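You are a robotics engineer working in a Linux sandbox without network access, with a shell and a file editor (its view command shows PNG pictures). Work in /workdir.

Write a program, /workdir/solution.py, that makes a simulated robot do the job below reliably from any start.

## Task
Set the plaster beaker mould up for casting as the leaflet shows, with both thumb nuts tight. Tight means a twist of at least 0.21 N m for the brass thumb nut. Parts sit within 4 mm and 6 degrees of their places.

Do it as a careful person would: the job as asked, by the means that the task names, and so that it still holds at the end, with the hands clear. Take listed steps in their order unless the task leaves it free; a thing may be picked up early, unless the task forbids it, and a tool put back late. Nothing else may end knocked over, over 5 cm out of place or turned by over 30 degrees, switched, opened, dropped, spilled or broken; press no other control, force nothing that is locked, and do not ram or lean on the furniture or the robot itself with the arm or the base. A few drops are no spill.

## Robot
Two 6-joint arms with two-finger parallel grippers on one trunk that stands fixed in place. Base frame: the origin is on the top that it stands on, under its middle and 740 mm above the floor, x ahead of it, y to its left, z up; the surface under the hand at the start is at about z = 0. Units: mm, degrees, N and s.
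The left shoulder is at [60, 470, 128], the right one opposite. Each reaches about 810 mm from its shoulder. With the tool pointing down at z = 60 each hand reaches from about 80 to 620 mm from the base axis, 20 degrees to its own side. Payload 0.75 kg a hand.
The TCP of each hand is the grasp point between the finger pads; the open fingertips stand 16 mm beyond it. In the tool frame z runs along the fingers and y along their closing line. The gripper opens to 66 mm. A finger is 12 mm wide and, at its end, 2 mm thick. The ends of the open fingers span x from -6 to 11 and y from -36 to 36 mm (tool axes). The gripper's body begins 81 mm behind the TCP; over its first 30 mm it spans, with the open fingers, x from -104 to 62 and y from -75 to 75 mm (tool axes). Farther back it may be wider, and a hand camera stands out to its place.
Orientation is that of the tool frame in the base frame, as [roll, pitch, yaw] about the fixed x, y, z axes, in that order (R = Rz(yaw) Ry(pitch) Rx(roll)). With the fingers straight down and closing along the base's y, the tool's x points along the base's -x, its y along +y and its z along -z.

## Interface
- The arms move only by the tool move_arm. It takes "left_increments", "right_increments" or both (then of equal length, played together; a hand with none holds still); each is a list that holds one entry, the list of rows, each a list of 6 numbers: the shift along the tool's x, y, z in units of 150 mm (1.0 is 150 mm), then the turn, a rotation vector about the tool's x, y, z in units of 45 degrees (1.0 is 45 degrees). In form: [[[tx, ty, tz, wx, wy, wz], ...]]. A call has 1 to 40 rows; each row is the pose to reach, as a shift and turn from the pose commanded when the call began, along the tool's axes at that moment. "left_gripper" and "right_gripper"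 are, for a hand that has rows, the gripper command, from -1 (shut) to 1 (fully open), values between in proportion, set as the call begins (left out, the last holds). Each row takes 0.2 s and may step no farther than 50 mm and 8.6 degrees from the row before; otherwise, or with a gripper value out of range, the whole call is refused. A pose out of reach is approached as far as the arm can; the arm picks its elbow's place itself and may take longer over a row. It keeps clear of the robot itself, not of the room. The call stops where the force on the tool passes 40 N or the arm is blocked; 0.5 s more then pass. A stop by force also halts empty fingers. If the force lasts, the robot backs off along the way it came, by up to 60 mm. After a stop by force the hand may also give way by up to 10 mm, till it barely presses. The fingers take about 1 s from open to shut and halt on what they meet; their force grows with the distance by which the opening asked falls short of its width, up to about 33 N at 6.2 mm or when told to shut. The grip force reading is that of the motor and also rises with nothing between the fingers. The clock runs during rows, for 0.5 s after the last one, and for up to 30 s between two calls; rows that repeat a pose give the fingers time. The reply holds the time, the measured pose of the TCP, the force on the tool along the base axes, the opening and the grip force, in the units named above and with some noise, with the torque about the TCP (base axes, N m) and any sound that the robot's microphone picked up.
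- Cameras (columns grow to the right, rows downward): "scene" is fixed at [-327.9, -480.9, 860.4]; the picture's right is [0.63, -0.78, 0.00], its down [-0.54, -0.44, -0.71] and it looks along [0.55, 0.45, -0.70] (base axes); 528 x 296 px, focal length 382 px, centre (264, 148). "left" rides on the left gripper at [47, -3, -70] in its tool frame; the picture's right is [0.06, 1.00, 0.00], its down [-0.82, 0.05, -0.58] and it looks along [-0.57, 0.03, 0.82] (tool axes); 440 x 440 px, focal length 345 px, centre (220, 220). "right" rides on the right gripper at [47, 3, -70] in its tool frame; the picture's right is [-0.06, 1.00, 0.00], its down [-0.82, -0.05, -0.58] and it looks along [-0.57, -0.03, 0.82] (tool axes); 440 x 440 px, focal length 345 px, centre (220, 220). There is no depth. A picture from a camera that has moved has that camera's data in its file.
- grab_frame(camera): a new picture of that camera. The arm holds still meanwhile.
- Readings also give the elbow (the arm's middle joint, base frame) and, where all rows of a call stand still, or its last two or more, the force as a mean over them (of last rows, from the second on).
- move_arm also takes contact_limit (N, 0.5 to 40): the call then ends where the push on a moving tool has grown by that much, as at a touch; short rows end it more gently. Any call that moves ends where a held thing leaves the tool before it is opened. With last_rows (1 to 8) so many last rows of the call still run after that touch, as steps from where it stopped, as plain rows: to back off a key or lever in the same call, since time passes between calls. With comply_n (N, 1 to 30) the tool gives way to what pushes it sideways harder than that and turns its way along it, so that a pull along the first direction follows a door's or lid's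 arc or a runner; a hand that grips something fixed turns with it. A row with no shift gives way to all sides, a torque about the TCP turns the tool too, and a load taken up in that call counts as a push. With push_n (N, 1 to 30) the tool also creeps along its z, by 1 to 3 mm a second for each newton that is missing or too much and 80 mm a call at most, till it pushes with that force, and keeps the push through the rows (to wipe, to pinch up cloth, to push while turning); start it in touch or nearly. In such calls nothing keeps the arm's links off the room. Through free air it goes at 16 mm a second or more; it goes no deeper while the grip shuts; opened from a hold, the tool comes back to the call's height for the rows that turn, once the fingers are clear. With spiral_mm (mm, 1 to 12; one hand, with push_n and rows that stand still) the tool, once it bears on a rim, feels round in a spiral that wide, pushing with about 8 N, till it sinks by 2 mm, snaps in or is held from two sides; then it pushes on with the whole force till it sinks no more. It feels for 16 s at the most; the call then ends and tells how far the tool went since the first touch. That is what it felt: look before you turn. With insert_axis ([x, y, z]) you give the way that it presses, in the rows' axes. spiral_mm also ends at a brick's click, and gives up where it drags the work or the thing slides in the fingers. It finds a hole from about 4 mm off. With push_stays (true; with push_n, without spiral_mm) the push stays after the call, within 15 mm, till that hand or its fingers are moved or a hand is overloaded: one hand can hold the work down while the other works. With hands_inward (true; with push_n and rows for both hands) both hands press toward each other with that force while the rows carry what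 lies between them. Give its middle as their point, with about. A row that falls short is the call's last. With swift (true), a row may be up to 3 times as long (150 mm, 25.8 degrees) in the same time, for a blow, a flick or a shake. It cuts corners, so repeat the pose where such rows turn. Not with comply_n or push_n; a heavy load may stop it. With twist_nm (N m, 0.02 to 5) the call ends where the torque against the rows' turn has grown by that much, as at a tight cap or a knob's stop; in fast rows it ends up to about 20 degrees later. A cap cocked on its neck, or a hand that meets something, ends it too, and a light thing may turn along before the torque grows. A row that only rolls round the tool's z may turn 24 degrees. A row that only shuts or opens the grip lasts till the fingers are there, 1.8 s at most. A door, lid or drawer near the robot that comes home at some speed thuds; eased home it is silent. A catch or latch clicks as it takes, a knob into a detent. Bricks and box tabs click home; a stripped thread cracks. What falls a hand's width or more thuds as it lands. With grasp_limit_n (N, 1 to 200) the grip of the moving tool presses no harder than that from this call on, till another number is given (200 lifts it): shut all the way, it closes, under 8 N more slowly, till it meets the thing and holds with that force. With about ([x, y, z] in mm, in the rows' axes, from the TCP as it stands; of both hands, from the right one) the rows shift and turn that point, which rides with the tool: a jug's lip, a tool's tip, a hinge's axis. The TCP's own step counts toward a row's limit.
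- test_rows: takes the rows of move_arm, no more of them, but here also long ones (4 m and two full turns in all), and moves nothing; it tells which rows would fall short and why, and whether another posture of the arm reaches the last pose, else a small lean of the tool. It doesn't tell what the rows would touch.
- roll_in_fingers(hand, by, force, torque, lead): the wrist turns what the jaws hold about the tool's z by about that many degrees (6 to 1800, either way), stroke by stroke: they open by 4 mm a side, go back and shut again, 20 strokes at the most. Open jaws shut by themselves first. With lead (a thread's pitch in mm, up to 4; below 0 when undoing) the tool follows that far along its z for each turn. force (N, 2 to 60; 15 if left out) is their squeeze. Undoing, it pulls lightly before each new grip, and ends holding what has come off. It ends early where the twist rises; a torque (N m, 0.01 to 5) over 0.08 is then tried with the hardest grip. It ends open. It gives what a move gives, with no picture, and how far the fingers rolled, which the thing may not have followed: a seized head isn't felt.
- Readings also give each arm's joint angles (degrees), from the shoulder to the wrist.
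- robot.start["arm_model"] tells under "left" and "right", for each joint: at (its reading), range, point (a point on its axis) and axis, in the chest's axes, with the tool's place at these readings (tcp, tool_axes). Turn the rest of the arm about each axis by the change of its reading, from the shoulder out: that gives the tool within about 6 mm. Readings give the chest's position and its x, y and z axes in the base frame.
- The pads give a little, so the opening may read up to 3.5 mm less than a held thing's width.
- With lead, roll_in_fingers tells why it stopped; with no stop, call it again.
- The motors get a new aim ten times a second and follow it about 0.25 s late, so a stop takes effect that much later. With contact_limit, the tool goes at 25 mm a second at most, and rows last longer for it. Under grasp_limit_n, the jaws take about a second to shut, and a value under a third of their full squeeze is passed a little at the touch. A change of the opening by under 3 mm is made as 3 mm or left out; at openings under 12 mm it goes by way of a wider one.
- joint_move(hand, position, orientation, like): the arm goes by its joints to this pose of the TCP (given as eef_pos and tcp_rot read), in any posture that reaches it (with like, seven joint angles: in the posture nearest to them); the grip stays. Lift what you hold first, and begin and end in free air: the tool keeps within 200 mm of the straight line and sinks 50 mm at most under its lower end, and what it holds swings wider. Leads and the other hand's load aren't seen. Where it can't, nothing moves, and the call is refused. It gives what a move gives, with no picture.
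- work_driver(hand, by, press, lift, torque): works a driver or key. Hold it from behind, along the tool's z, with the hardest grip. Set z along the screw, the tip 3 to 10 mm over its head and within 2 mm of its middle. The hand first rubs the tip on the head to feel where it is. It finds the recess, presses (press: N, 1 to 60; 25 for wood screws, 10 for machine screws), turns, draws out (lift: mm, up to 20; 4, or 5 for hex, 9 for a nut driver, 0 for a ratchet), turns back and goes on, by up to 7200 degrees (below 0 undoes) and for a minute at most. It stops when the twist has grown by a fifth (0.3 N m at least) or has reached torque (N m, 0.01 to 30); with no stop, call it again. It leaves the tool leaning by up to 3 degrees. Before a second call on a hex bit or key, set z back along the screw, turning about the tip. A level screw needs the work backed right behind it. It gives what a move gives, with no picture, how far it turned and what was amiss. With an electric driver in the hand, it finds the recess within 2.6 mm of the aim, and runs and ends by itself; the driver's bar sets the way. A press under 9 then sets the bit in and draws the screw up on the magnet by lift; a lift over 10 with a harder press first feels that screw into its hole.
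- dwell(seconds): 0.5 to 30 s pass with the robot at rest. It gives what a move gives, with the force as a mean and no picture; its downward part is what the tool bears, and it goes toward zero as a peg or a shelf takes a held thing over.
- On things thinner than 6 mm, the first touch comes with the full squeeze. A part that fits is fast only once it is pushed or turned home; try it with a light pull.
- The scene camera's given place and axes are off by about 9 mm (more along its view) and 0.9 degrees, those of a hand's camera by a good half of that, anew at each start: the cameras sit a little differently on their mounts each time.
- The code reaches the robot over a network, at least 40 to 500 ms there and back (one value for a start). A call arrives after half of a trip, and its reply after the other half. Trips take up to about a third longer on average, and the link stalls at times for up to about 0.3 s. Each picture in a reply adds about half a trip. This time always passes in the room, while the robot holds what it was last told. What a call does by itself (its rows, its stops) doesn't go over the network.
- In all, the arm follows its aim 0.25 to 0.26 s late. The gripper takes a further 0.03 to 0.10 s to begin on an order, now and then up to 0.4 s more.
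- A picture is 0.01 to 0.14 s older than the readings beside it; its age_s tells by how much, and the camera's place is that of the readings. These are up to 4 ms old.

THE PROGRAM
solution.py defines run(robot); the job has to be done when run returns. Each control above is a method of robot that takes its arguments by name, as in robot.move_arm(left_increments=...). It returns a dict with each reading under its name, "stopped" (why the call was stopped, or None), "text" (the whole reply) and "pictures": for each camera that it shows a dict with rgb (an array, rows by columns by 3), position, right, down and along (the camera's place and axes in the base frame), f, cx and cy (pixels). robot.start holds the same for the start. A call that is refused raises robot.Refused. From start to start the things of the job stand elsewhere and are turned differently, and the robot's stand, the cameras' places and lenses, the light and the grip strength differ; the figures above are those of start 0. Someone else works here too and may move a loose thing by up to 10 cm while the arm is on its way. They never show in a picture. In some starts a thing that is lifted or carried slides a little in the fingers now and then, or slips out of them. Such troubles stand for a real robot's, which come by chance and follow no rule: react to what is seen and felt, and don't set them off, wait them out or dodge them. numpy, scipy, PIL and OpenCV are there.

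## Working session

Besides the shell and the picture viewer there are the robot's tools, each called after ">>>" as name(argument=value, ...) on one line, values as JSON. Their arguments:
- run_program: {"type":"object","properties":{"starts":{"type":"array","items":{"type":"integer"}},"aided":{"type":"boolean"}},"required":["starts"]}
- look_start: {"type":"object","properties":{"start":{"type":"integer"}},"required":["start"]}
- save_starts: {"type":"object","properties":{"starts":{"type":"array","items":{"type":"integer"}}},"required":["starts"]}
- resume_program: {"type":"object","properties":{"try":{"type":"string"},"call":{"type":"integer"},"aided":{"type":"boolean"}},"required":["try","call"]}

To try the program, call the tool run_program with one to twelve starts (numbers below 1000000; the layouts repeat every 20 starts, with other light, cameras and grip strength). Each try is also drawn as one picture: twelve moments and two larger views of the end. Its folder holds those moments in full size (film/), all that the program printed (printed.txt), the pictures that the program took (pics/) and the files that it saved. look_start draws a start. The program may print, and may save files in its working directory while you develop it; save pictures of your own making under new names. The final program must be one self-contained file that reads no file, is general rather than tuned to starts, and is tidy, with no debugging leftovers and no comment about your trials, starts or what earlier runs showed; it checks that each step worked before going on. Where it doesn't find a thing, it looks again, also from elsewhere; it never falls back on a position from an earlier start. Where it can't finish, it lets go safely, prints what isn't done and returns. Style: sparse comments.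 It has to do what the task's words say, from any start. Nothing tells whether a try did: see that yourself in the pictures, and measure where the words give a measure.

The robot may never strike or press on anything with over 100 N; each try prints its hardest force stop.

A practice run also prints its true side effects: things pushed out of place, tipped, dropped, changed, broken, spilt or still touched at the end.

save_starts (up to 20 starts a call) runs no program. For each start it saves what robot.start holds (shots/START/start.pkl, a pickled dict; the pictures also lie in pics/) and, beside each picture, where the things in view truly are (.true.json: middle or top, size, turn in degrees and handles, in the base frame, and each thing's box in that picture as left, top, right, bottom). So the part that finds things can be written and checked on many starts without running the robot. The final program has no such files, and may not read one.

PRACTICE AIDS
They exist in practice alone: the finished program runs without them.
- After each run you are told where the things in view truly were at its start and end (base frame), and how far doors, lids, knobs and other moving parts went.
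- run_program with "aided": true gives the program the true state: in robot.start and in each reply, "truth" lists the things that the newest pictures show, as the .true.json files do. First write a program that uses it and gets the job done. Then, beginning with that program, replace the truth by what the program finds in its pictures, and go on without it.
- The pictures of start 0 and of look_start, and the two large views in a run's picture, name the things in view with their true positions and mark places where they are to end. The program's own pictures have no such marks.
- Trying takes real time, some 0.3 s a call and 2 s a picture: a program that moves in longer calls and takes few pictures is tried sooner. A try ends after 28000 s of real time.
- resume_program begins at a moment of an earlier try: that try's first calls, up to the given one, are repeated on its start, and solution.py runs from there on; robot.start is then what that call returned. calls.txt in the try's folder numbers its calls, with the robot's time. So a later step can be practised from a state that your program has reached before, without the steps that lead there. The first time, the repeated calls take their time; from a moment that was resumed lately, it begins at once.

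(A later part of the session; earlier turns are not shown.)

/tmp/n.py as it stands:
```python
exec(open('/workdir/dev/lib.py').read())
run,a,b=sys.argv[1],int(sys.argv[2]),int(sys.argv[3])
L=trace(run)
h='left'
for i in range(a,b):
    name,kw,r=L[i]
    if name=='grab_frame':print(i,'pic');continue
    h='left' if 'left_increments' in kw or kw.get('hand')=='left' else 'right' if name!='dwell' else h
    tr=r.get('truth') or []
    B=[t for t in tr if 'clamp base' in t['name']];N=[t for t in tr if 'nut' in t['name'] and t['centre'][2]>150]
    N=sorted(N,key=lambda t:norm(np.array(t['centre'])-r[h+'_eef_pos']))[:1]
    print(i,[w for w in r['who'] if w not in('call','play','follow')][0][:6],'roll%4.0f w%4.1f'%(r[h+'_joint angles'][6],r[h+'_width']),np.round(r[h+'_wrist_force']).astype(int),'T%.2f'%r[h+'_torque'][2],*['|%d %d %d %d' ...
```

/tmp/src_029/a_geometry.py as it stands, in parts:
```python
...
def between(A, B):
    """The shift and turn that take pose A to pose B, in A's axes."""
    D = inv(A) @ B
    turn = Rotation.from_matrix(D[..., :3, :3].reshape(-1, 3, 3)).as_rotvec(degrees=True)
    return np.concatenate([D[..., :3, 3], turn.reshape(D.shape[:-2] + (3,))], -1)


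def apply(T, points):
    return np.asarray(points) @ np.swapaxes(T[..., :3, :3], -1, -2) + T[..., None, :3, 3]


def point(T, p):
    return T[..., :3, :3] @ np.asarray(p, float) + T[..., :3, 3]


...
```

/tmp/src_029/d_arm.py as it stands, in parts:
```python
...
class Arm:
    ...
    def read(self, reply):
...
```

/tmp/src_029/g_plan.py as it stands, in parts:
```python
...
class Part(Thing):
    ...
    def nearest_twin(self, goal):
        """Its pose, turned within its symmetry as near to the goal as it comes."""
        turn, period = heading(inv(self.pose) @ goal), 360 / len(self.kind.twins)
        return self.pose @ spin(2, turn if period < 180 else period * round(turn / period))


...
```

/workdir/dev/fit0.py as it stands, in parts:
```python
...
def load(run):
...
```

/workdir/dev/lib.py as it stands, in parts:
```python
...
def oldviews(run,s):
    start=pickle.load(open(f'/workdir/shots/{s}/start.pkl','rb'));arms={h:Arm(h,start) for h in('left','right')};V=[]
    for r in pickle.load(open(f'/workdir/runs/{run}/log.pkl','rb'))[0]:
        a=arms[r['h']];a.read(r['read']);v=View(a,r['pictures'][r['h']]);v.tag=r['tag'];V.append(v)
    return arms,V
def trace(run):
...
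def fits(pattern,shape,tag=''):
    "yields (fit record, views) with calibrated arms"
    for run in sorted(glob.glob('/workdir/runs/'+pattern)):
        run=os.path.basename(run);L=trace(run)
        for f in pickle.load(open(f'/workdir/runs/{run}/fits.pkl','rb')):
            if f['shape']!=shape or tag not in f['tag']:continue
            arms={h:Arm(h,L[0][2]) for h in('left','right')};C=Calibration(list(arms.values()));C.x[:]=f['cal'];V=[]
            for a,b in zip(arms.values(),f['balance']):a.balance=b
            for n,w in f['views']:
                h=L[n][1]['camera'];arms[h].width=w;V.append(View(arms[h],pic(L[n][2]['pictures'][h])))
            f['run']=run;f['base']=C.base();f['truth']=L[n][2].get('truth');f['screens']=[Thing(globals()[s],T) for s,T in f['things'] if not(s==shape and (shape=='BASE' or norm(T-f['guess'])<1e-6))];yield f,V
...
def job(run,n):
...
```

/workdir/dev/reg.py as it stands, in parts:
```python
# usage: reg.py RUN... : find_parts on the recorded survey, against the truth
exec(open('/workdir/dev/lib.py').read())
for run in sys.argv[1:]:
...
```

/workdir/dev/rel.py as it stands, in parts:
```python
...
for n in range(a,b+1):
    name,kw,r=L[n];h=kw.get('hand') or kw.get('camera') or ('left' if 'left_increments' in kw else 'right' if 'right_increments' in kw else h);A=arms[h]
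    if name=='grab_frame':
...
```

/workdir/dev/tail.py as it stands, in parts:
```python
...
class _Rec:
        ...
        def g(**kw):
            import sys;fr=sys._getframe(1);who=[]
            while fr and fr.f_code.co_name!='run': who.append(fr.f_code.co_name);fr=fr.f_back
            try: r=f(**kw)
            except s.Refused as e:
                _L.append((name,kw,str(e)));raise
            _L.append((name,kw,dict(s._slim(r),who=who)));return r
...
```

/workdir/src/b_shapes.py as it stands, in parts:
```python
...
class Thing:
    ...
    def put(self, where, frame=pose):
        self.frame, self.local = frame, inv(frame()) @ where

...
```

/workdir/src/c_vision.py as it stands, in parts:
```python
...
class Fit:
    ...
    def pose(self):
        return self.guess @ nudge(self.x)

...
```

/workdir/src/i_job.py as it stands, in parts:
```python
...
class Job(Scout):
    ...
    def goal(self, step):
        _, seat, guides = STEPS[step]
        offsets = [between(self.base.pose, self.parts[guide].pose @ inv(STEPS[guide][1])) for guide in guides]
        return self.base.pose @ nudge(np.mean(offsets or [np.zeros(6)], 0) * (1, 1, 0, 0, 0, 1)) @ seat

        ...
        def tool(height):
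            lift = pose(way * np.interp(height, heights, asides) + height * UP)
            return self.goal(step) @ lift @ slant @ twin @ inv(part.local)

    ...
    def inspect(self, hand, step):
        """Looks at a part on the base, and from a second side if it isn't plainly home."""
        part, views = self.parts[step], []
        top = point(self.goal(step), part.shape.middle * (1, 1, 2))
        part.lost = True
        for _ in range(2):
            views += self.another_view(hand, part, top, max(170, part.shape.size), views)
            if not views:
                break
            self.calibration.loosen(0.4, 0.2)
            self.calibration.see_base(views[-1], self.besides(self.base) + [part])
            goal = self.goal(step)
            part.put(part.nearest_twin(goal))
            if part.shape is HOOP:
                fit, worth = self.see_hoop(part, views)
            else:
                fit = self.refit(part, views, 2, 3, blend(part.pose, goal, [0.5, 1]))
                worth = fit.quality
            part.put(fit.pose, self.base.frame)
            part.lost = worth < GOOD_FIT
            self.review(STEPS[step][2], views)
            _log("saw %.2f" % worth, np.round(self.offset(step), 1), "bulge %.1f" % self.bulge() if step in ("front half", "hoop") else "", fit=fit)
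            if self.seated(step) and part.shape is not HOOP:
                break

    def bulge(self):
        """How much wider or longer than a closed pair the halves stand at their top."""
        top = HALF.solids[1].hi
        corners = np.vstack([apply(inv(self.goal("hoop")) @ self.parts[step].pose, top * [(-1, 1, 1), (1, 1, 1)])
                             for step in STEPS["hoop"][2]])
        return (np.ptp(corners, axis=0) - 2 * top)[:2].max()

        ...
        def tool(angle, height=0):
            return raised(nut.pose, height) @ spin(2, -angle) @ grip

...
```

View /workdir/v/a.png

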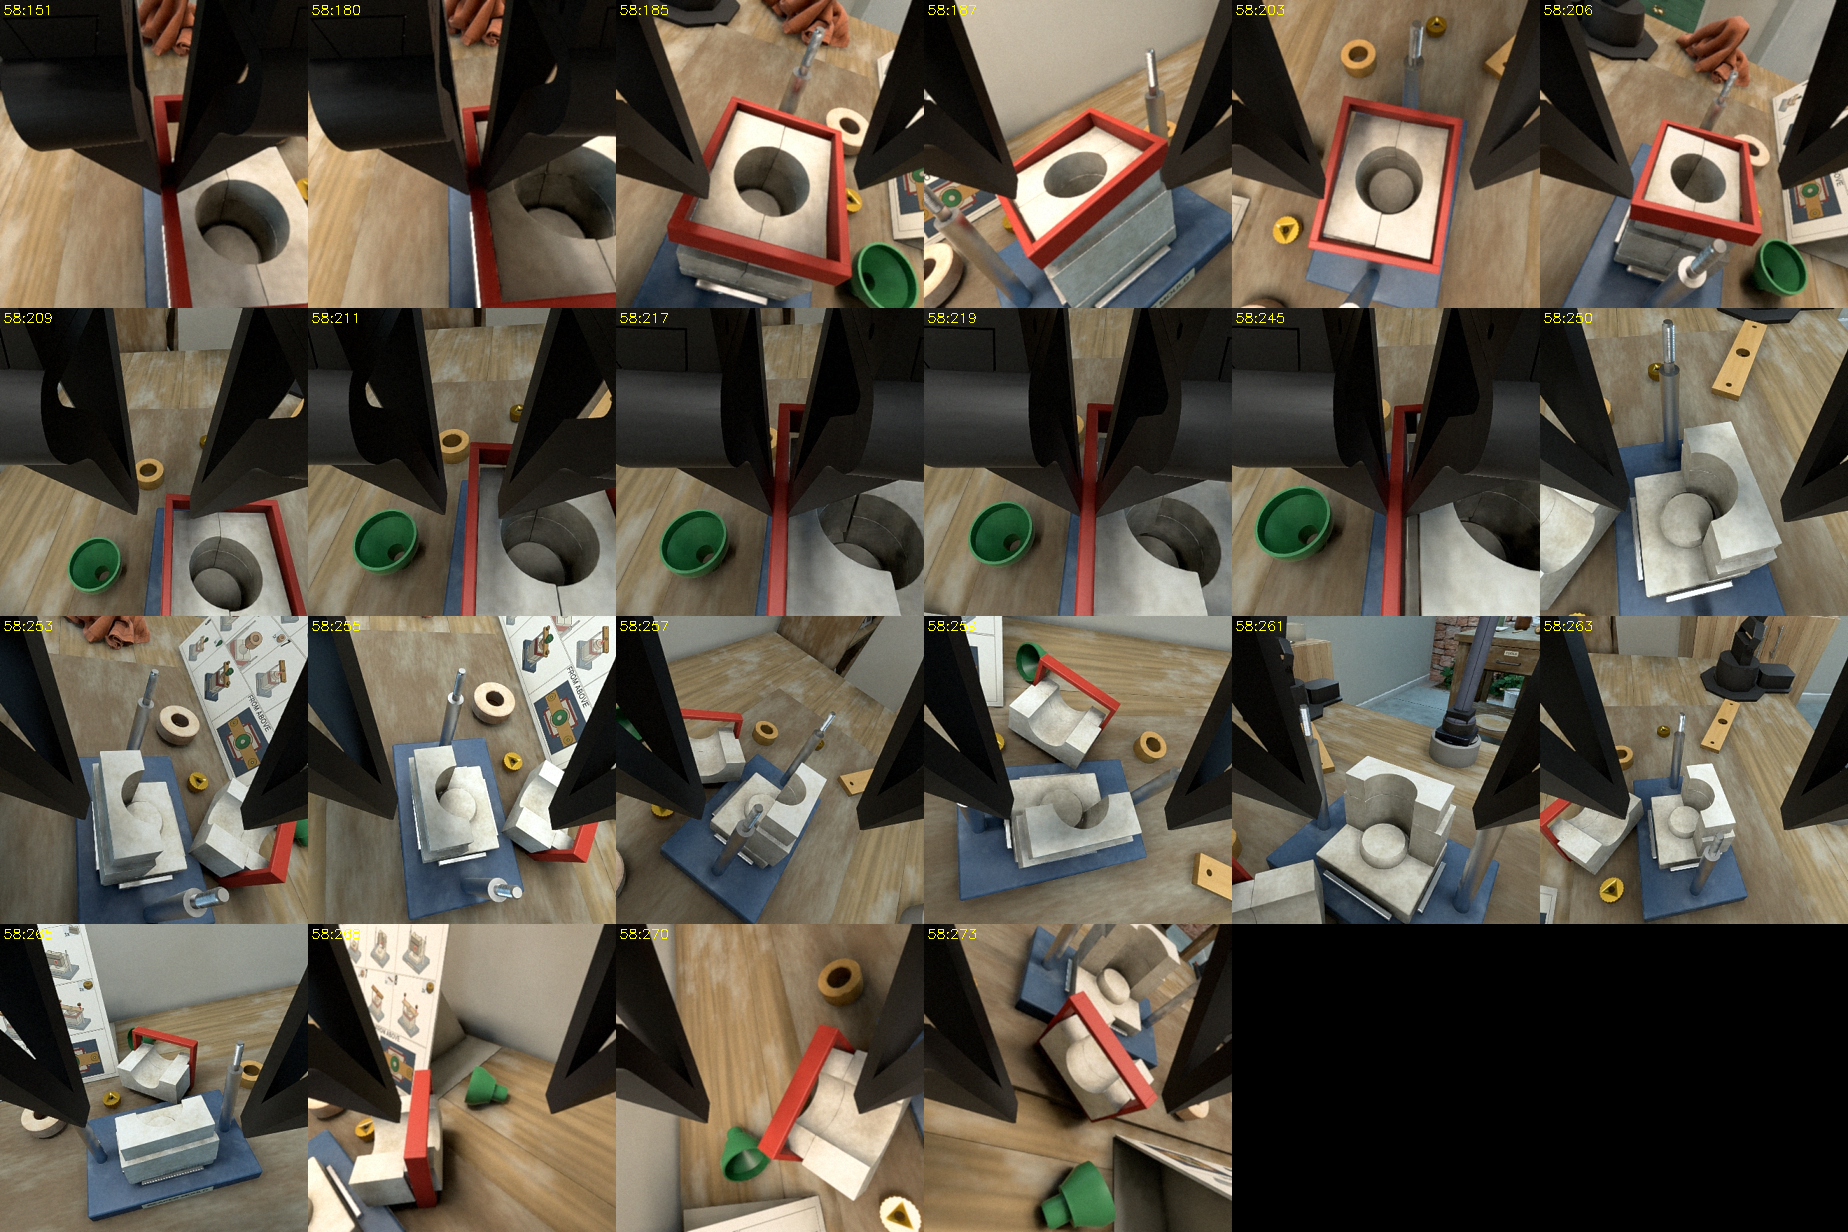

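```bash
cd /workdir; cat > dev/hoops.py <<'E'
# usage: hoops.py RUNGLOB... : hoop states seen (bottom inner corners relative to the halves' top), in the goal's frame
exec(open('/workdir/dev/lib.py').read())
for run in sorted(sum([glob.glob('/workdir/runs/'+a) for a in sys.argv[1:]],[])):
    run=os.path.basename(run)
    if not os.path.exists(f'/workdir/runs/{run}/fits.pkl'):continue
    A=pickle.load(open(f'/workdir/runs/{run}/fits.pkl','rb'));F=[f for f in A if f['shape']=='HOOP' and f['tag'] in('saw','inspect') and len(f['views'])==2];print(run)
    for f in F:
        J=job(run,f['n']);p=J.parts['hoop'];p.put(f['pose']);g=J.goal('hoop');P=inv(g)@p.nearest_twin(g)
        if P[2,3]<13:continue
        c=apply(P,[(50.2,40.2,0),(-50.2,40.2,0),(-50.2,-40.2,0),(50.2,-40.2,0)])
        k=max(i for i in range(f['n']) if isinstance(J.L[i][2],dict) and 'lower' in J.L[i][2].get('who',()));r=J.L[k];h=J.hands['right_increments' in r[1]];h.read(r[2])
        print(' ',f['n'],'press' if 'press' in r[2]['who'] else 'SEAT ',point(inv(g)@h.tool(),(2.7,0,16)).round().astype(int),'x',between(pose(),P).round(1),'corners',(c[:,2]-27).round().astype(int),'bulge %.1f'%J.bulge())
E
python3 dev/hoops.py '031_*' '027_start7' 029_start38 029_start21
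```

```text
027_start7
  200 SEAT  [-4 41 37] x [ 0.  -1.4 15.  18.7 -0.5 -0.7] corners [  1   1 -25 -25] bulge 1.7
029_start21
  208 SEAT  [-1 43 34] x [-0.5  0.2 23.   2.4  0.9  0.4] corners [-3 -2 -5 -6] bulge 0.8
  230 press [-14  49  29] x [-0.1 -0.1 17.4 -9.4 -2.3  0.1] corners [-14 -18  -5  -1] bulge 0.4
029_start38
  199 SEAT  [ -2 -41  40] x [ -3.4   3.2  27.5 -17.7 -14.    0.2] corners [  0 -24   1  25] bulge 1.0
  241 SEAT  [ 1 45 28] x [-0.2  0.4 20.7  0.6 -7.3  0.1] corners [  1 -12 -13   0] bulge 0.9
031_start36
  181 SEAT  [  0 -42  35] x [ 0.2  0.  22.6 -2.7  1.5  0.4] corners [-8 -5 -1 -4] bulge 0.4
  196 press [-18 -47  28] x [ 0.3 -2.8 14.9 19.3  0.1  0.2] corners [  1   1 -25 -25] bulge 0.4
  247 SEAT  [ -1 -43  28] x [ 0.4 -0.2 18.5 -2.6  0.   0.1] corners [-10 -10  -7  -7] bulge 0.1
  264 press [  1 -47  26] x [ 0.3  0.6 14.1  8.7  0.4  0.1] corners [ -7  -7 -19 -19] bulge 0.2
031_start40
  204 SEAT  [ -1 -43  30] x [-0.3 -0.2 18.9 -1.6  1.9  0.5] corners [-11  -8  -5  -9] bulge 0.1
031_start42
  194 SEAT  [-17  43  31] x [-0.1  0.3 19.5  3.7 -3.4  0.4] corners [ -2  -8 -13  -7] bulge 0.2
  216 press [25 48 25] x [-0.7 -0.6 14.2 -9.   0.1 -0.1] corners [-19 -19  -6  -7] bulge 0.0
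031_start44
  226 SEAT  [-52 -21  29] x [-0.1  0.5 16.   0.1  4.  -0.4] corners [-15  -7  -8 -15] bulge 0.1
031_start45
  200 SEAT  [ 0 43 28] x [ 0.2  0.1 17.8  4.1  4.3  0.3] corners [-10  -2  -8 -16] bulge 0.0
031_start46
  229 SEAT  [  0 -42  33] x [-0.1 -0.  21.7 -3.   1.1  0.6] corners [-8 -6 -2 -4] bulge 0.5
  250 press [-14 -48  27] x [ 0.4  0.8 14.3  6.6 -1.6  0.2] corners [ -7  -9 -19 -16] bulge 0.1
031_start47
  226 SEAT  [52 22 30] x [ 0.2  0.  19.2 -0.5 -1.8 -0.5] corners [ -7 -10  -9  -6] bulge 0.3
  246 press [ 30 -47  26] x [-0.5  0.8 13.9  7.7  3.3 -0.3] corners [-11  -5 -16 -21] bulge 0.4
031_start53
  215 SEAT  [  0 -43  30] x [ 0.1 -0.2 20.9 -2.1  0.8  0.5] corners [-8 -7 -4 -5] bulge 0.4
  234 press [-13 -48  27] x [ 0.3  0.5 16.4  9.4  0.3  0.2] corners [ -4  -4 -17 -17] bulge 0.1
031_start55
  219 SEAT  [ 0 42 32] x [-0.1  0.2 18.1  2.8  1.2  0.3] corners [ -8  -6 -10 -12] bulge 0.1
  237 press [-16  48  25] x [-0.1 -0.8 13.1 -9.1 -0.1 -0.1] corners [-20 -20  -8  -7] bulge 0.3
031_start58
  187 SEAT  [ -2 -44  34] x [-0.6 -0.2 22.3 -0.  -6.8  0.4] corners [  1 -11 -11   1] bulge 0.2
  206 press [ 36 -48  40] x [-0.8  0.7 21.8  6.1 -7.2  0.8] corners [  5  -7 -16  -3] bulge 0.8
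  253 SEAT  [ 1 45 32] x [ 0.2  4.5 21.2  5.  -0.1 -0.1] corners [-2 -2 -9 -9] bulge 4.8
  261 SEAT  [ 1 46 32] x [-5.1  1.9 16.2 11.5 -2.3  0.3] corners [ -1  -5 -21 -17] bulge 4.6
```

```bash
cd /workdir; cat dev/log.py; python3 dev/log.py 031_start58 151 218 hoop | cut -c1-150
```

```text
# usage: log.py RUN from to : readings per call (true tool pose by the latest calibration)
exec(open('/workdir/dev/lib.py').read())
run=sys.argv[1];a,b=int(sys.argv[2]),int(sys.argv[3]);L=pickle.load(open(f'/workdir/runs/{run}/trace.pkl','rb'));F=[f for f in pickle.load(open(f'/workdir/runs/{run}/fits.pkl','rb')) if f['shape']]
st=L[0][2] if 'arm_model' in L[0][2] and L[0][2].get('pictures') else pickle.load(open('/workdir/shots/0/start.pkl','rb'))
arms={h:Arm(h,st) for h in('left','right')};C=Calibration(list(arms.values()));h='left'
for n,(name,kw,r) in enumerate(L):
    h=kw.get('hand') or kw.get('camera') or ('left' if 'left_increments' in kw else 'right' if 'right_increments' in kw else h)
    if not a<=n<=b:continue
    if isinstance(r,str):print(n,name,r);continue
    who=[w for w in r['who'] if w not in('call','play','follow','w')][:2]
    if name=='grab_frame':
        print(n,'pic',*[(t['centre'],t['yaw'],t['tilt']) for t in r.get('truth') or [] if len(sys.argv)>4 and sys.argv[4] in t['name']]);continue
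    f=[f for f in F if f['n']<n]
    if f:C.x[:]=f[-1]['cal']
    A=arms[h];A.read(r);T=A.tool();print(n,h[0],'/'.join(who),T[:3,3].round(1),'t%.0f'%tilt(T@DOWN),'F',A.force.round(1),'Tz',A.torque[2],'w',A.width,r[h+'_grasp_force'],(r['stopped'] or '')[:70],r.get('sound') or r.get('sounds') or '')
151 pic ([317.0, 36.0, 166.0], 91.0, 5)
152 r slide/seat [278.2  37.4 176. ] t9 F [ 6.3 15.   4.3] Tz -0.02 w 4.7 32.6  
153 r lower/seat [278.3  37.4 174.7] t9 F [ 6.7 14.5  3.4] Tz 0.0 w 4.7 33.4  
154 r lower/seat [278.3  38.  172.9] t9 F [ 7.6 14.8  4.3] Tz -0.02 w 4.7 33.0  
155 r lower/seat [278.7  38.2 171.3] t9 F [ 7.3 15.5  3.4] Tz 0.01 w 4.7 32.6  
156 r lower/seat [278.1  36.7 170.3] t9 F [ 7.9 15.6  3.8] Tz 0.01 w 4.7 33.5  
157 r lower/seat [278.3  36.9 170.3] t9 F [ 4.5 11.6  2.3] Tz 0.02 w 4.7 32.9  
158 r lower/seat [278.8  37.8 168.5] t9 F [ 6.7 13.6  3.4] Tz -0.02 w 4.7 33.3  
159 r lower/seat [278.9  36.9 166.1] t9 F [ 7.  14.8  3.9] Tz 0.02 w 4.7 32.9  
160 r lower/seat [278.8  36.6 166.1] t9 F [ 7.9 14.6  4.7] Tz 0.04 w 4.7 33.9  
161 r lower/seat [278.7  36.7 165.8] t9 F [ 7.6 14.   5.9] Tz 0.04 w 4.7 32.5  
162 r lower/seat [278.6  37.  164.6] t9 F [ 7.  13.2  5. ] Tz -0.01 w 5.0 33.1  
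163 r lower/seat [278.5  37.1 163.8] t9 F [ 7.3 13.5  6.2] Tz 0.01 w 5.0 32.7  
164 r lower/seat [278.6  37.4 163.8] t9 F [ 5.5 10.3  4.1] Tz 0.02 w 5.0 33.0  
165 r lower/seat [278.2  37.1 162.2] t9 F [ 5.3 12.7  5.9] Tz 0.02 w 5.0 33.1  
166 r lower/seat [277.9  37.1 161.1] t9 F [ 6.3 13.9  5.2] Tz -0.02 w 5.0 33.3  
167 r lower/seat [277.9  36.9 160.2] t9 F [ 6.2 12.8  7.6] Tz 0.06 w 5.0 32.5  
168 r lower/seat [277.   37.  158.8] t9 F [ 6.8 13.   6.2] Tz 0.08 w 5.0 32.7  
169 r lower/seat [276.8  36.6 157.9] t9 F [ 8.7 11.6  6.5] Tz 0.1 w 5.0 33.1  
170 r lower/seat [276.9  37.  157.4] t9 F [ 7.4 11.8  7.2] Tz 0.07 w 5.3 32.9  
171 r lower/seat [276.8  36.9 157.3] t9 F [ 7.2 12.8  7.8] Tz 0.05 w 5.3 33.2  
172 r lower/seat [276.7  36.8 157.3] t9 F [ 7.3 12.6  8.3] Tz 0.08 w 5.3 33.1  
173 r wiggle/lower [274.6  37.3 156.2] t9 F [3.  4.9 3.1] Tz -0.01 w 5.0 33.2  
174 r lower/seat [274.5  37.5 155.2] t9 F [ 4.2 12.1  8.1] Tz -0.07 w 5.3 33.2  
175 r lower/seat [274.5  37.6 153.9] t9 F [3.3 8.4 6.8] Tz -0.06 w 5.3 33.0  
176 r lower/seat [274.5  37.9 153.2] t9 F [ 3.7 10.6  8.4] Tz -0.08 w 5.3 32.6  
177 r lower/seat [274.3  37.8 151.3] t9 F [ 4.7 11.6 10. ] Tz -0.04 w 5.3 32.2  
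178 r lower/seat [274.3  37.7 151.3] t9 F [ 5.5 12.1 10. ] Tz -0.02 w 5.3 33.4  
179 r lower/seat [274.2  37.7 151.2] t9 F [ 4.5 11.7 10.4] Tz -0.04 w 5.3 33.2  
180 pic ([314.0, 38.0, 132.0], 92.0, 7)
181 r relax/release [274.3  37.8 151.2] t9 F [3.5 5.9 6.5] Tz -0.02 w 5.3 32.8  
182 r grip/release [274.4  38.  151.2] t9 F [1.7 4.8 1.9] Tz 0.0 w 22.3 0.0  
183 r slide/release [275.9  33.  181. ] t9 F [ -5.7 -12.   -5.5] Tz 0.02 w 22.3 0.2  
184 r swing/travel [312.3  10.3 188.6] t14 F [ 5.3 10.9  2.2] Tz -0.06 w 65.7 0.1  
185 pic ([314.0, 38.0, 132.0], 92.0, 7)
186 r swing/travel [247.   46.7 190.7] t25 F [ -2.4 -11.   -3.7] Tz 0.11 w 65.7 0.1  
187 pic ([314.0, 38.0, 132.0], 92.0, 7)
188 r swing/travel [274.8  -2.1 186.7] t0 F [-3.1 -7.6 -2.6] Tz 0.0 w 0.0 25.1  
189 r slide/press [274.8  -1.6 170. ] t0 F [ 6.1 13.3  3.1] Tz -0.03 w 0.0 25.3  
190 r lower/press [274.9  -1.5 168.5] t0 F [ 4.9 12.1  3.3] Tz 0.02 w 0.0 25.2  
191 r lower/press [274.2  -2.  165.9] t0 F [ 5.3 11.4  2.8] Tz 0.01 w 0.0 24.9  
192 r lower/press [274.2  -1.4 164.5] t0 F [ 5.7 10.6  2.5] Tz 0.0 w 0.0 25.2  
193 r lower/press [274.1  -1.7 163.6] t0 F [ 5.7 12.3  4.8] Tz -0.02 w 0.0 25.7  
194 r lower/press [274.1  -1.8 163.5] t1 F [ 4.5 10.8  5. ] Tz -0.03 w 0.0 25.1  
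195 r lower/press [274.   -1.8 163.4] t1 F [ 4.2 10.3  7.2] Tz 0.0 w 0.0 25.6  
196 r wiggle/lower [273.7  -1.7 162.8] t1 F [1.9 5.3 1.9] Tz 0.01 w 0.0 25.7  
197 r lower/press [273.4  -1.9 161.9] t1 F [3.7 9.  8. ] Tz -0.04 w 0.0 25.5  
198 r wiggle/lower [273.7  -2.1 158.8] t1 F [-0.8 -0.5 -0.2] Tz 0.03 w 0.0 24.9  
199 r lower/press [273.6  -2.5 158.8] t1 F [1.7 4.5 3.5] Tz 0.02 w 0.0 25.7  
200 r lower/press [273.8  -2.3 158.4] t1 F [2.8 6.8 9.1] Tz 0.0 w 0.0 25.1  
201 r slide/press [275.5  -2.2 178.8] t0 F [ -5.2 -10.9  -4.3] Tz 0.03 w 0.0 25.2  
202 r swing/travel [305.8  42.  219.6] t18 F [ -7.5 -11.7  -5.8] Tz 0.02 w 66.0 0.1  
203 pic ([314.0, 38.0, 132.0], 93.0, 9)
204 r swing/travel [299.8 -26.1 218. ] t21 F [3.8 9.4 3.8] Tz -0.04 w 66.0 0.1  
205 r swing/travel [299.  -33.4 220.3] t22 F [4.2 8.7 2. ] Tz -0.04 w 66.0 0.0  
206 pic ([314.0, 38.0, 132.0], 93.0, 9)
207 r swing/travel [ 267.4 -467.8  299.3] t15 F [0.4 0.4 1.7] Tz 0.0 w 66.0 0.0  
208 l swing/travel [352.5  47.6 245.6] t9 F [-7.  10.2 -5.2] Tz 0.01 w 22.3 0.1  
209 pic ([314.0, 38.0, 132.0], 93.0, 9)
210 l swing/travel [353.8  45.6 186.7] t9 F [ 6.8 -9.4  2.8] Tz 0.0 w 22.3 0.0  
211 pic ([314.0, 38.0, 132.0], 93.0, 9)
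212 l slide/take [353.1  45.4 178.8] t9 F [  6.9 -10.6   2.9] Tz -0.03 w 22.3 0.2  
213 l slide/take [357.1  42.4 153.9] t9 F [ 0.7 -0.4  3.2] Tz 0.0 w 22.3 0.0  
214 l grip/take [357.3  42.  153.9] t9 F [-0.2 -1.6  3.8] Tz -0.01 w 5.0 32.9  
215 l grip/take [357.3  42.  153.9] t9 F [-0.3 -1.9  4.1] Tz 0.02 w 4.7 32.8  
216 l slide/take [358.1  41.9 177.9] t9 F [-6.4  9.1 -7.2] Tz 0.02 w 4.7 33.1  
217 pic ([315.0, 38.0, 155.0], 93.0, 9)
218 l swing/travel [356.5  37.2 186. ] t5 F [-6.4 12.1 -7.8] Tz -0.05 w 5.0 33.0  
```

```bash
cd /workdir; python3 dev/log.py 031_start58 211 250 "mould h" | cut -c1-170 | grep -v "^22[1-9]"; python3 dev/show.py 031_start58 211 245 -z 1.0 -c 4 -q
```

```text
211 pic ([336.0, 36.0, 91.0], -87.0, 0) ([292.0, 35.0, 91.0], 93.0, 0) ([314.0, 38.0, 132.0], 93.0, 9)
212 l slide/take [353.1  45.4 178.8] t9 F [  6.9 -10.6   2.9] Tz -0.03 w 22.3 0.2  
213 l slide/take [357.1  42.4 153.9] t9 F [ 0.7 -0.4  3.2] Tz 0.0 w 22.3 0.0  
214 l grip/take [357.3  42.  153.9] t9 F [-0.2 -1.6  3.8] Tz -0.01 w 5.0 32.9  
215 l grip/take [357.3  42.  153.9] t9 F [-0.3 -1.9  4.1] Tz 0.02 w 4.7 32.8  
216 l slide/take [358.1  41.9 177.9] t9 F [-6.4  9.1 -7.2] Tz 0.02 w 4.7 33.1  
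217 pic ([338.0, 37.0, 115.0], -87.0, 0) ([293.0, 35.0, 92.0], 93.0, 0) ([315.0, 38.0, 155.0], 93.0, 9)
218 l swing/travel [356.5  37.2 186. ] t5 F [-6.4 12.1 -7.8] Tz -0.05 w 5.0 33.0  
219 pic ([335.0, 39.0, 124.0], -87.0, 7) ([291.0, 35.0, 92.0], 93.0, 0) ([313.0, 35.0, 165.0], 93.0, 6)
220 l slide/seat [356.2  35.9 170.7] t5 F [  8.3 -12.1   0.1] Tz 0.02 w 5.0 33.0  
230 l lower/seat [355.7  36.5 162.4] t5 F [  7.7 -11.8   4.6] Tz 0.01 w 5.0 32.5  
231 l lower/seat [355.7  36.4 161.4] t5 F [ 6.8 -9.6  6. ] Tz 0.02 w 5.0 33.4  
232 l lower/seat [356.1  36.6 160.4] t5 F [  7.4 -10.6   5. ] Tz -0.02 w 5.0 32.7  
233 l lower/seat [356.2  36.4 160.1] t5 F [ 5.8 -8.8  4. ] Tz -0.06 w 5.0 33.0  
234 l lower/seat [355.8  36.3 158. ] t5 F [ 6.6 -9.6  6.3] Tz -0.04 w 5.0 33.5  
235 l lower/seat [356.8  36.6 157.9] t5 F [ 4.9 -7.9  5.4] Tz 0.04 w 5.0 32.8  
236 l lower/seat [357.2  36.4 157.7] t5 F [ 4.  -8.5  5.9] Tz 0.02 w 5.0 32.6  
237 l lower/seat [357.6  36.6 154.8] t5 F [ 5.5 -9.8  6. ] Tz -0.02 w 5.3 33.1  
238 l lower/seat [357.7  36.5 154.4] t5 F [ 4.9 -9.   6.2] Tz 0.0 w 5.3 32.8  
239 l lower/seat [357.7  36.5 152.4] t5 F [  7.6 -10.4   6.2] Tz 0.0 w 5.6 33.1  
240 l lower/seat [357.9  36.6 151.6] t5 F [ 7.1 -9.2  5.9] Tz 0.0 w 5.6 33.0  
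241 l lower/seat [357.9  36.5 150.4] t5 F [  7.4 -10.4   7. ] Tz 0.01 w 5.6 33.5  
242 l lower/seat [357.9  36.6 150.1] t5 F [  7.6 -10.4   8. ] Tz -0.01 w 5.6 33.3  
243 l lower/seat [358.   36.7 150. ] t5 F [ 6.9 -9.3  8.6] Tz 0.03 w 5.6 33.1  
244 l lower/seat [358.   36.8 150. ] t6 F [  5.9 -10.   10. ] Tz -0.01 w 5.9 33.2  
245 pic ([331.0, 36.0, 104.0], -87.0, 0) ([287.0, 34.0, 91.0], 93.0, 0) ([314.0, 35.0, 135.0], 93.0, 4)
246 l relax/release [358.   36.7 149.6] t6 F [-0.1  0.9  2.2] Tz 0.03 w 5.9 32.7  
247 l grip/release [359.3  37.7 151.1] t6 F [-0.1  1.1 -0.6] Tz 0.02 w 21.7 0.0  
248 l slide/release [355.8  38.  178. ] t5 F [-4.5  7.5 -4.5] Tz -0.03 w 21.7 0.0  
249 l swing/travel [320.7  65.5 193.6] t5 F [  6.6 -10.5   3.7] Tz 0.02 w 66.0 0.0  
250 pic ([437.0, 18.0, 52.0], -131.0, 94) ([287.0, 34.0, 92.0], 93.0, 0) ([456.0, 2.0, 59.0], 49.0, 100)
```

View /workdir/v/a.png

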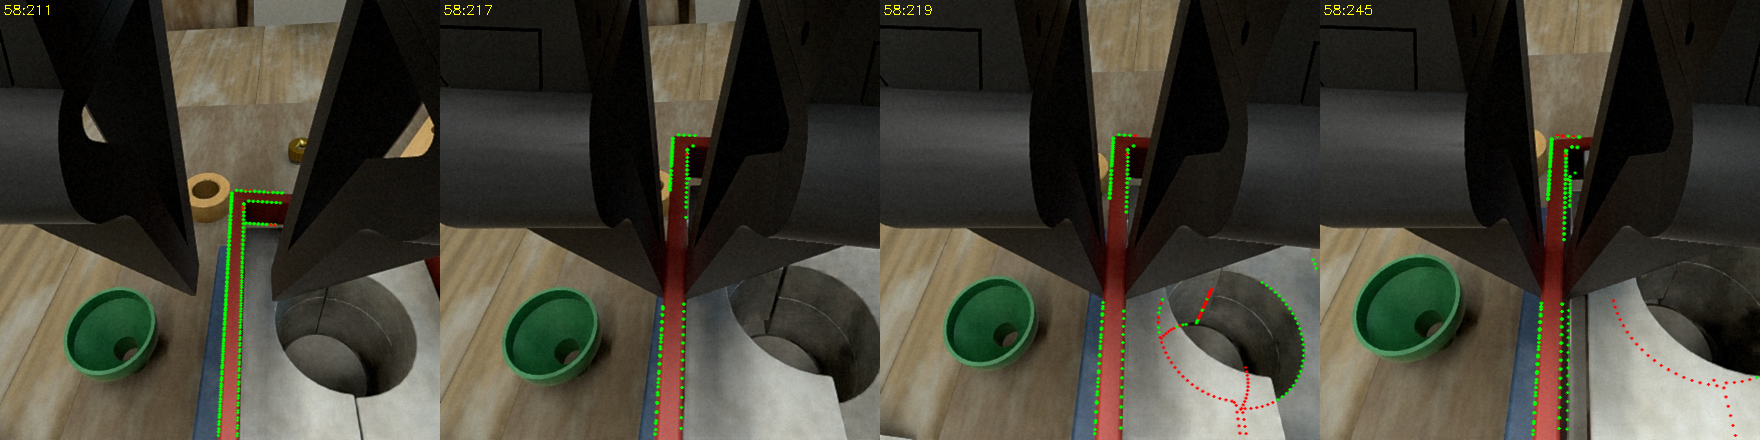

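```bash
cd /workdir; cat dev/resume.py; cat dev/build.sh; python3 /tmp/n.py 031_start55 640 674; python3 /tmp/m.py '031_*' 2>/dev/null
```

```text
# usage: resume.py RUN CALL script.py  -> solution.py whose run() restores the Job J and calls test(J)
import sys,pickle,base64,zlib,os
run,call,script=sys.argv[1],int(sys.argv[2]),sys.argv[3]
L=pickle.load(open(f'/workdir/runs/{run}/trace.pkl','rb'));f=[f for f in pickle.load(open(f'/workdir/runs/{run}/fits.pkl','rb')) if f['shape'] and f['n']<=call][-1]
st={k:v for k,v in L[0][2].items() if k not in('truth','text')}
blob=base64.b64encode(zlib.compress(pickle.dumps((st,f)))).decode()
open('/tmp/res.py','w').write(open(script).read()+f'''
def run(robot):
    import base64,zlib
    st,f=_pk.loads(zlib.decompress(base64.b64decode("{blob}")));robot.start=st;_L[0]=('start',{{}},dict(st,resumed=len(_L[0][2].get('pictures') or ()) and list(_L[0][2]['pictures'])))
    H=[Hand(robot,s) for s in('left','right')];H[0].other,H[1].other=H[::-1];J=Job(H);C=J.calibration;C.x[:]=f['cal'];C.doubt=f.get('caldoubt',C.doubt*1e-4);J.level=f.get('level',[])
    for h,b in zip(H,f['balance']):h.balance=b
    H[0].call('dwell',seconds=.5);J.things=[J.base];J.parts=[]
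    for h in H:h.aim=h.forward(h.joints)
    for s,T in f['things']:
        if s=='BASE':continue
        if s==f['shape'] and norm(T-f['guess'])<1e-6:T=f['pose']
        n=[k for k in KINDS if KINDS[k].shape is globals()[s]];t=Part(n[0],T) if n else Thing(globals()[s],T);J.things.append(t);J.parts+=[t]*len(n)
        if T[2,3]>28 and norm((T-J.base.pose)[:2,3])<100:t.put(T,J.base.frame)
    test(J)
''')
os.system('sh /workdir/dev/build.sh /tmp/res.py dev/tail.py')
cd /workdir; if [ $# -gt 0 ]; then cat src/*.py "$@" > solution.py; else cat src/*.py | grep -v '^ *_log(' > solution.py; fi; python3 -m py_compile solution.py
640 turn roll -37 w27.1 [ 0 -1  0] T0.08 |369 146 101 156 |288 182 174 116 
641 turn roll -45 w27.1 [ 0  0 -1] T0.10 |369 146 101 156 |288 182 174 108 
642 turn roll -48 w27.1 [ 2 -5  0] T0.13 |369 146 101 156 |288 182 174 105 
643 relax roll -48 w27.1 [0 2 0] T-0.02 |369 146 101 156 |288 182 174 105 
644 grip roll -48 w44.0 [-2  0  0] T-0.04 |369 146 101 156 |288 182 174 105 
645 turn roll 116 w44.0 [ 0 -1  1] T0.02 |369 146 101 156 |288 182 174 105 
646 turn roll 131 w44.0 [-1  1 -1] T-0.02 |369 146 101 156 |288 182 174 105 
647 grip roll 131 w27.1 [1 0 0] T0.03 |369 146 101 156 |288 182 174 105 
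648 grip roll 131 w27.1 [0 0 0] T0.05 |369 146 101 156 |288 182 174 105 
649 turn roll 124 w27.3 [-2  1  1] T0.31 |369 146 101 156 |288 182 174 99 
650 turn roll 120 w27.5 [ 4 -4  1] T0.31 |369 146 101 156 |288 182 174 97 
651 turn roll 116 w27.9 [ 2 -6  0] T0.30 |369 146 101 156 |288 182 174 97 
652 turn roll 112 w28.4 [  6 -10   1] T0.30 |369 146 101 156 |288 182 174 97 
653 turn roll 107 w28.6 [  6 -12   3] T0.27 |369 146 101 156 |288 182 174 97 
654 relax roll 107 w28.6 [0 1 0] T0.10 |369 146 101 156 |288 182 174 97 
655 grip roll 107 w43.8 [-2  2 -2] T-0.04 |369 146 101 156 |288 182 174 97 
656 turn roll 131 w43.8 [ 1 -2  1] T-0.01 |369 146 101 156 |288 182 174 97 
657 grip roll 131 w27.7 [ 2 -3  7] T-0.09 |369 146 101 156 |288 182 174 97 
658 grip roll 131 w27.7 [ 3 -3  6] T-0.10 |369 146 101 156 |288 182 174 97 
659 turn roll 124 w27.1 [ 0 -1  0] T0.22 |369 146 101 156 |288 182 174 97 
660 turn roll 119 w27.5 [-8  9  1] T0.27 |369 146 101 156 |288 182 174 97 
661 turn roll 116 w27.9 [ 3 -7  0] T0.26 |369 146 101 156 |288 182 174 97 
662 turn roll 111 w28.4 [ 3 -9  2] T0.29 |369 146 101 156 |288 182 174 96 
663 turn roll 107 w28.6 [  5 -11   1] T0.28 |369 146 101 156 |288 182 174 96 
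664 relax roll 107 w28.6 [ 0  0 -4] T0.01 |369 146 101 156 |288 182 174 96 
665 grip roll 107 w43.6 [-3  3 -3] T-0.04 |369 146 101 156 |288 182 174 96 
666 turn roll 131 w43.6 [-1  2 -2] T-0.04 |369 146 101 156 |288 182 174 96 
667 grip roll 131 w27.9 [-2  3  0] T-0.08 |369 146 101 156 |288 182 174 96 
668 grip roll 131 w27.9 [-1  2  0] T-0.06 |369 146 101 156 |288 182 174 96 
669 turn roll 123 w27.1 [0 0 0] T0.23 |369 146 101 156 |288 182 174 96 
670 turn roll 120 w27.3 [-3  4  2] T0.31 |369 146 101 156 |288 182 174 96 
671 relax roll 120 w27.3 [-3  5 -1] T0.12 |369 146 101 156 |288 182 174 96 
672 grip roll 120 w44.2 [-1  0 -1] T-0.02 |369 146 101 156 |288 182 174 96 
673 swing roll 120 w44.2 [ 0  0 -4] T0.00 |369 146 101 156 |288 182 174 96 
31 36 625 lean 3 41:4/3 33:6/5 25:6/5 17:2/2 9:20/20 6:27/27 0:47/47 free max 10/9
31 36 852 lean 3 37:6/5 29:6/5 21:8/7 13:10/9 6:24/24 3:28/28 0:41/40 free max 9/10
31 40 563 lean 2 41:5/5 33:0/-0 25:4/4 17:5/5 9:15/15 6:29/29 0:46/46 free max 10/10
31 40 802 lean 3 37:4/4 28:8/8 24:4/4 16:9/9 8:14/15 2:36/36 0:45/44 free max 11/11
31 42 569 lean 2 40:8/8 31:4/4 24:4/4 16:10/10 8:16/16 2:32/32 0:45/45 free max 10/10
31 42 809 lean 5 36:6/2 28:6/3 20:8/8 12:13/12 5:26/25 2:32/30 0:49/47 free max 11/10
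31 44 681 lean30 33:14/1 25:11/-2 23:9/3 15:14/4 7:24/1 3:26/8 0:42/19 free max 14/13
31 44 905 lean 3 41:0/1 34:4/2 25:6/8 17:3/3 10:14/15 3:31/31 0:42/42 free max 11/11
31 45 583 lean 1 32:7/7 24:4/3 16:7/7 9:24/24 6:34/34 3:37/38 0:52/53 free max 10/10
31 45 849 lean 2 38:6/6 30:8/8 21:7/6 14:11/11 6:25/25 3:37/37 0:42/42 free max 11/11
31 46 685 lean 2 37:5/6 29:6/6 25:8/8 17:5/5 9:14/14 3:31/30 0:42/42 free max 13/13
31 46 872 lean 0 33:5/5 25:5/5 17:7/7 10:17/17 6:24/24 2:33/33 0:44/44 free max 9/9
31 47 654 lean 3 36:2/2 28:1/1 20:5/5 12:10/10 5:24/24 2:34/34 0:41/40 free max 10/11
31 47 935 lean25 40:4/-2 32:7/-0 24:9/1 17:11/10 9:16/-1 2:37/24 0:42/28 free max 14/19
31 53 622 lean26 91:12/-7 71:7/0 51:5/-9 32:9/-5 22:12/2 3:37/22 0:41/29 free max 13/2
31 53 861 lean 2 36:1/2 28:5/6 20:5/6 12:10/10 4:31/31 1:36/37 0:40/41 free max 10/10
31 55 673 lean 2 1:22/22 1:27/28 1:26/26 0:29/29 0:28/28 0:23/23 0:31/31 free max 31/32
31 55 941 lean12 25:9/5 17:11/5 9:15/8 3:28/24 0:38/36 0:32/28 0:35/32 free max 11/9
```

```bash
cd /workdir; cat > /tmp/g.py <<'E'
import pickle,glob,numpy as np
o={}
for f in sorted(glob.glob('/workdir/runs/0[23]*/trace.pkl')):
    L=pickle.load(open(f,'rb'));g={h:[r[h+'_grasp_force'] for n,k,r in L if isinstance(r,dict) and h+'_width' in r and 4<r[h+'_width']<50 and r[h+'_grasp_force']>12] for h in('left','right')}
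    o[int(f.split('start')[1].split('/')[0])]='/'.join('%.0f'%np.median(v) if v else '-' for v in g.values())
print(*[f'{k}:{v}' for k,v in sorted(o.items())])
E
python3 /tmp/g.py; awk '$1>=944' runs/031_start55/log.txt | cut -c1-100; awk '$1>=153 && $1<=230' runs/031_start47/log.txt | cut -c1-100;  python3 dev/log.py 031_start47 154 168 hoop | cut -c1-120
```

```text
0:33/33 1:26/33 2:33/33 3:33/33 4:26/33 5:25/25 6:-/- 7:33/33 8:24/24 9:33/33 10:33/33 11:33/33 12:21/21 13:32/32 14:33/33 15:21/21 16:25/25 17:33/33 18:26/26 20:33/33 21:33/33 22:33/33 23:30/30 26:32/32 31:33/33 33:33/33 35:26/26 36:33/33 37:33/33 38:33/33 39:33/33 40:33/33 42:28/28 44:33/33 45:33/33 46:33/33 47:23/23 53:26/26 55:20/20 58:33/33
954 held 0.97 0.5 [-0.3 -0.2 -0.1 -0.1  0.   0. ]
988 hunt 0.90/3
988 found [272  -3  41] 0
988 review second nut 0.90 75 [ 0.  -0.1 -0.1  0.1  0.2 -0. ]
988 plan left lean 0 
1000 held 0.88 0.5 [ 0.2 -0.1  0.2  0.1 -0.1  0. ]
1002 held 0.95 0.5 [ 0.1 -0.  -0.   0.  -0.1  0. ]
1002 review bar 0.89 130 [ 0.2  0.3 -0.6  0.4  0.   0. ]
1017 held 0.92 0.5 [ 0.1 -0.   0.   0.  -0.1  0. ]
1017 review bar 0.77 70 [ 0.   0.2 -0.2  0.2 -0.1  0. ]
1017 low [1.2 0.3] [ 0.3 -0.9  0.1  0.1  0.5  0.1]
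1022 review bar 0.91 178 [ 0.3  0.2 -0.2  0.5 -0.  -0. ]
1022 saw 0.94 [ 1.  -0.7] 
1022 DONE funnel
163 held 0.97 0.5 [-0.2 -0.  -0.2 -0.1  0.   0. ]
166 held 0.96 0.5 [-0.2 -0.1 -0.1  0.1  0.1  0.3]
166 review rear half 0.85 134 [ 0.4  0.7 -0.8  0.8 -0.   0.3]
166 review front half 0.95 88 [-0.6  0.5 -0.1 -0.2  0.1 -0.1]
166 ! a place is out of the right arm's reach
191 hunt 0.89/3
191 found [ 320 -217   23] 0
191 review front half 0.85 445 [ 0.1  0.1  0.2  0.3  0.1 -0.2]
191 review rear half 0.85 433 [ 0.   0.2  0.7  0.  -0.  -0.4]
191 plan right lean 11 
201 held 0.96 0.5 [-0.1 -0.6  0.3  0.1 -0.2  0.1]
203 held 0.93 0.5 [ 0.1 -0.2 -0.1 -0.1  0.2  0.1]
203 review rear half 0.97 167 [ 0.3 -0.4  0.4  0.  -0.3  0.3]
203 review front half 0.71 13 [ 0.1  0.3  0.1 -0.3  0.1  0.2]
218 held 0.93 0.5000434441291156 [-0.2  0.2  1.8 -0.4  0.2 -0. ]
218 review rear half 0.96 114 [-0.1  0.3  0.5 -0.1 -0.1 -0.4]
218 review front half 0.29 2 [ 0.   0.2  0.2 -0.   0.1 -0.1]
218 low [ 1.4 21.9] [ 1.  -0.5 16.7 -0.1 -5.4 -0.1]
224 review rear half 0.96 233 [ 0.4 -0.1 -0.7  0.1  0.   0.1]
224 review front half 0.95 102 [-0.2  0.2 -0.1 -0.3  0.   0.2]
224 saw 1.05 [ 1.3 20.7] bulge 0.8
226 review rear half 0.95 461 [ 0.2  0.4  0.4  0.1 -0.1  0.2]
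226 review front half 0.98 211 [-0.5 -0.9  0.6 -0.1  0.1  0.1]
226 saw 1.01 [ 1.  21.2] bulge 0.3
154 r swing/travel [ 449.6 -276.   126.5] t18 F [-6.8 -3.2 -1.4] Tz 0.06 w 21.8 0.0  
155 pic ([416.0, -253.0, 21.0], -99.0, 0)
156 r swing/travel [ 453.7 -276.3   73. ] t19 F [1.7 0.3 3.4] Tz 0.08 w 21.8 0.0  
157 pic ([416.0, -253.0, 21.0], -99.0, 0)
158 r slide/take [ 453.4 -273.4   65.5] t18 F [1.3 0.1 3. ] Tz 0.06 w 21.8 0.1  
159 r slide/take [ 453.6 -265.2   40. ] t18 F [2.  0.4 1.9] Tz 0.07 w 21.8 0.0  
160 r grip/take [ 453.5 -264.8   39.7] t18 F [0.7 1.  4.5] Tz 0.05 w 5.1 23.5  
161 r grip/take [ 453.5 -264.7   39.7] t18 F [ 2.4 -0.7  3.7] Tz 0.03 w 5.1 22.7  
162 r slide/take [ 452.9 -265.4   64.3] t18 F [-0.1 -0.1 -3.4] Tz -0.04 w 5.1 23.1  
163 pic ([415.0, -254.0, 45.0], -99.0, 0)
164 r swing/travel [ 273.5 -152.9   88.2] t7 F [-2.9 -5.2 -2.4] Tz -0.03 w 5.1 23.2  
165 r swing/travel [336.7  15.7 196.2] t20 F [3.8 8.9 2.9] Tz -0.05 w 5.1 23.2  
166 pic ([355.0, 57.0, 180.0], 172.0, 2)
167 r swing/travel [ 280.5 -232.6   59.8] t18 F [ 3.8  6.5 -0.1] Tz -0.03 w 5.1 23.0  
168 r slide/set_down [ 280.4 -233.7   45.3] t18 F [0.9 1.7 1.9] Tz -0.05 w 5.1 23.5  
```

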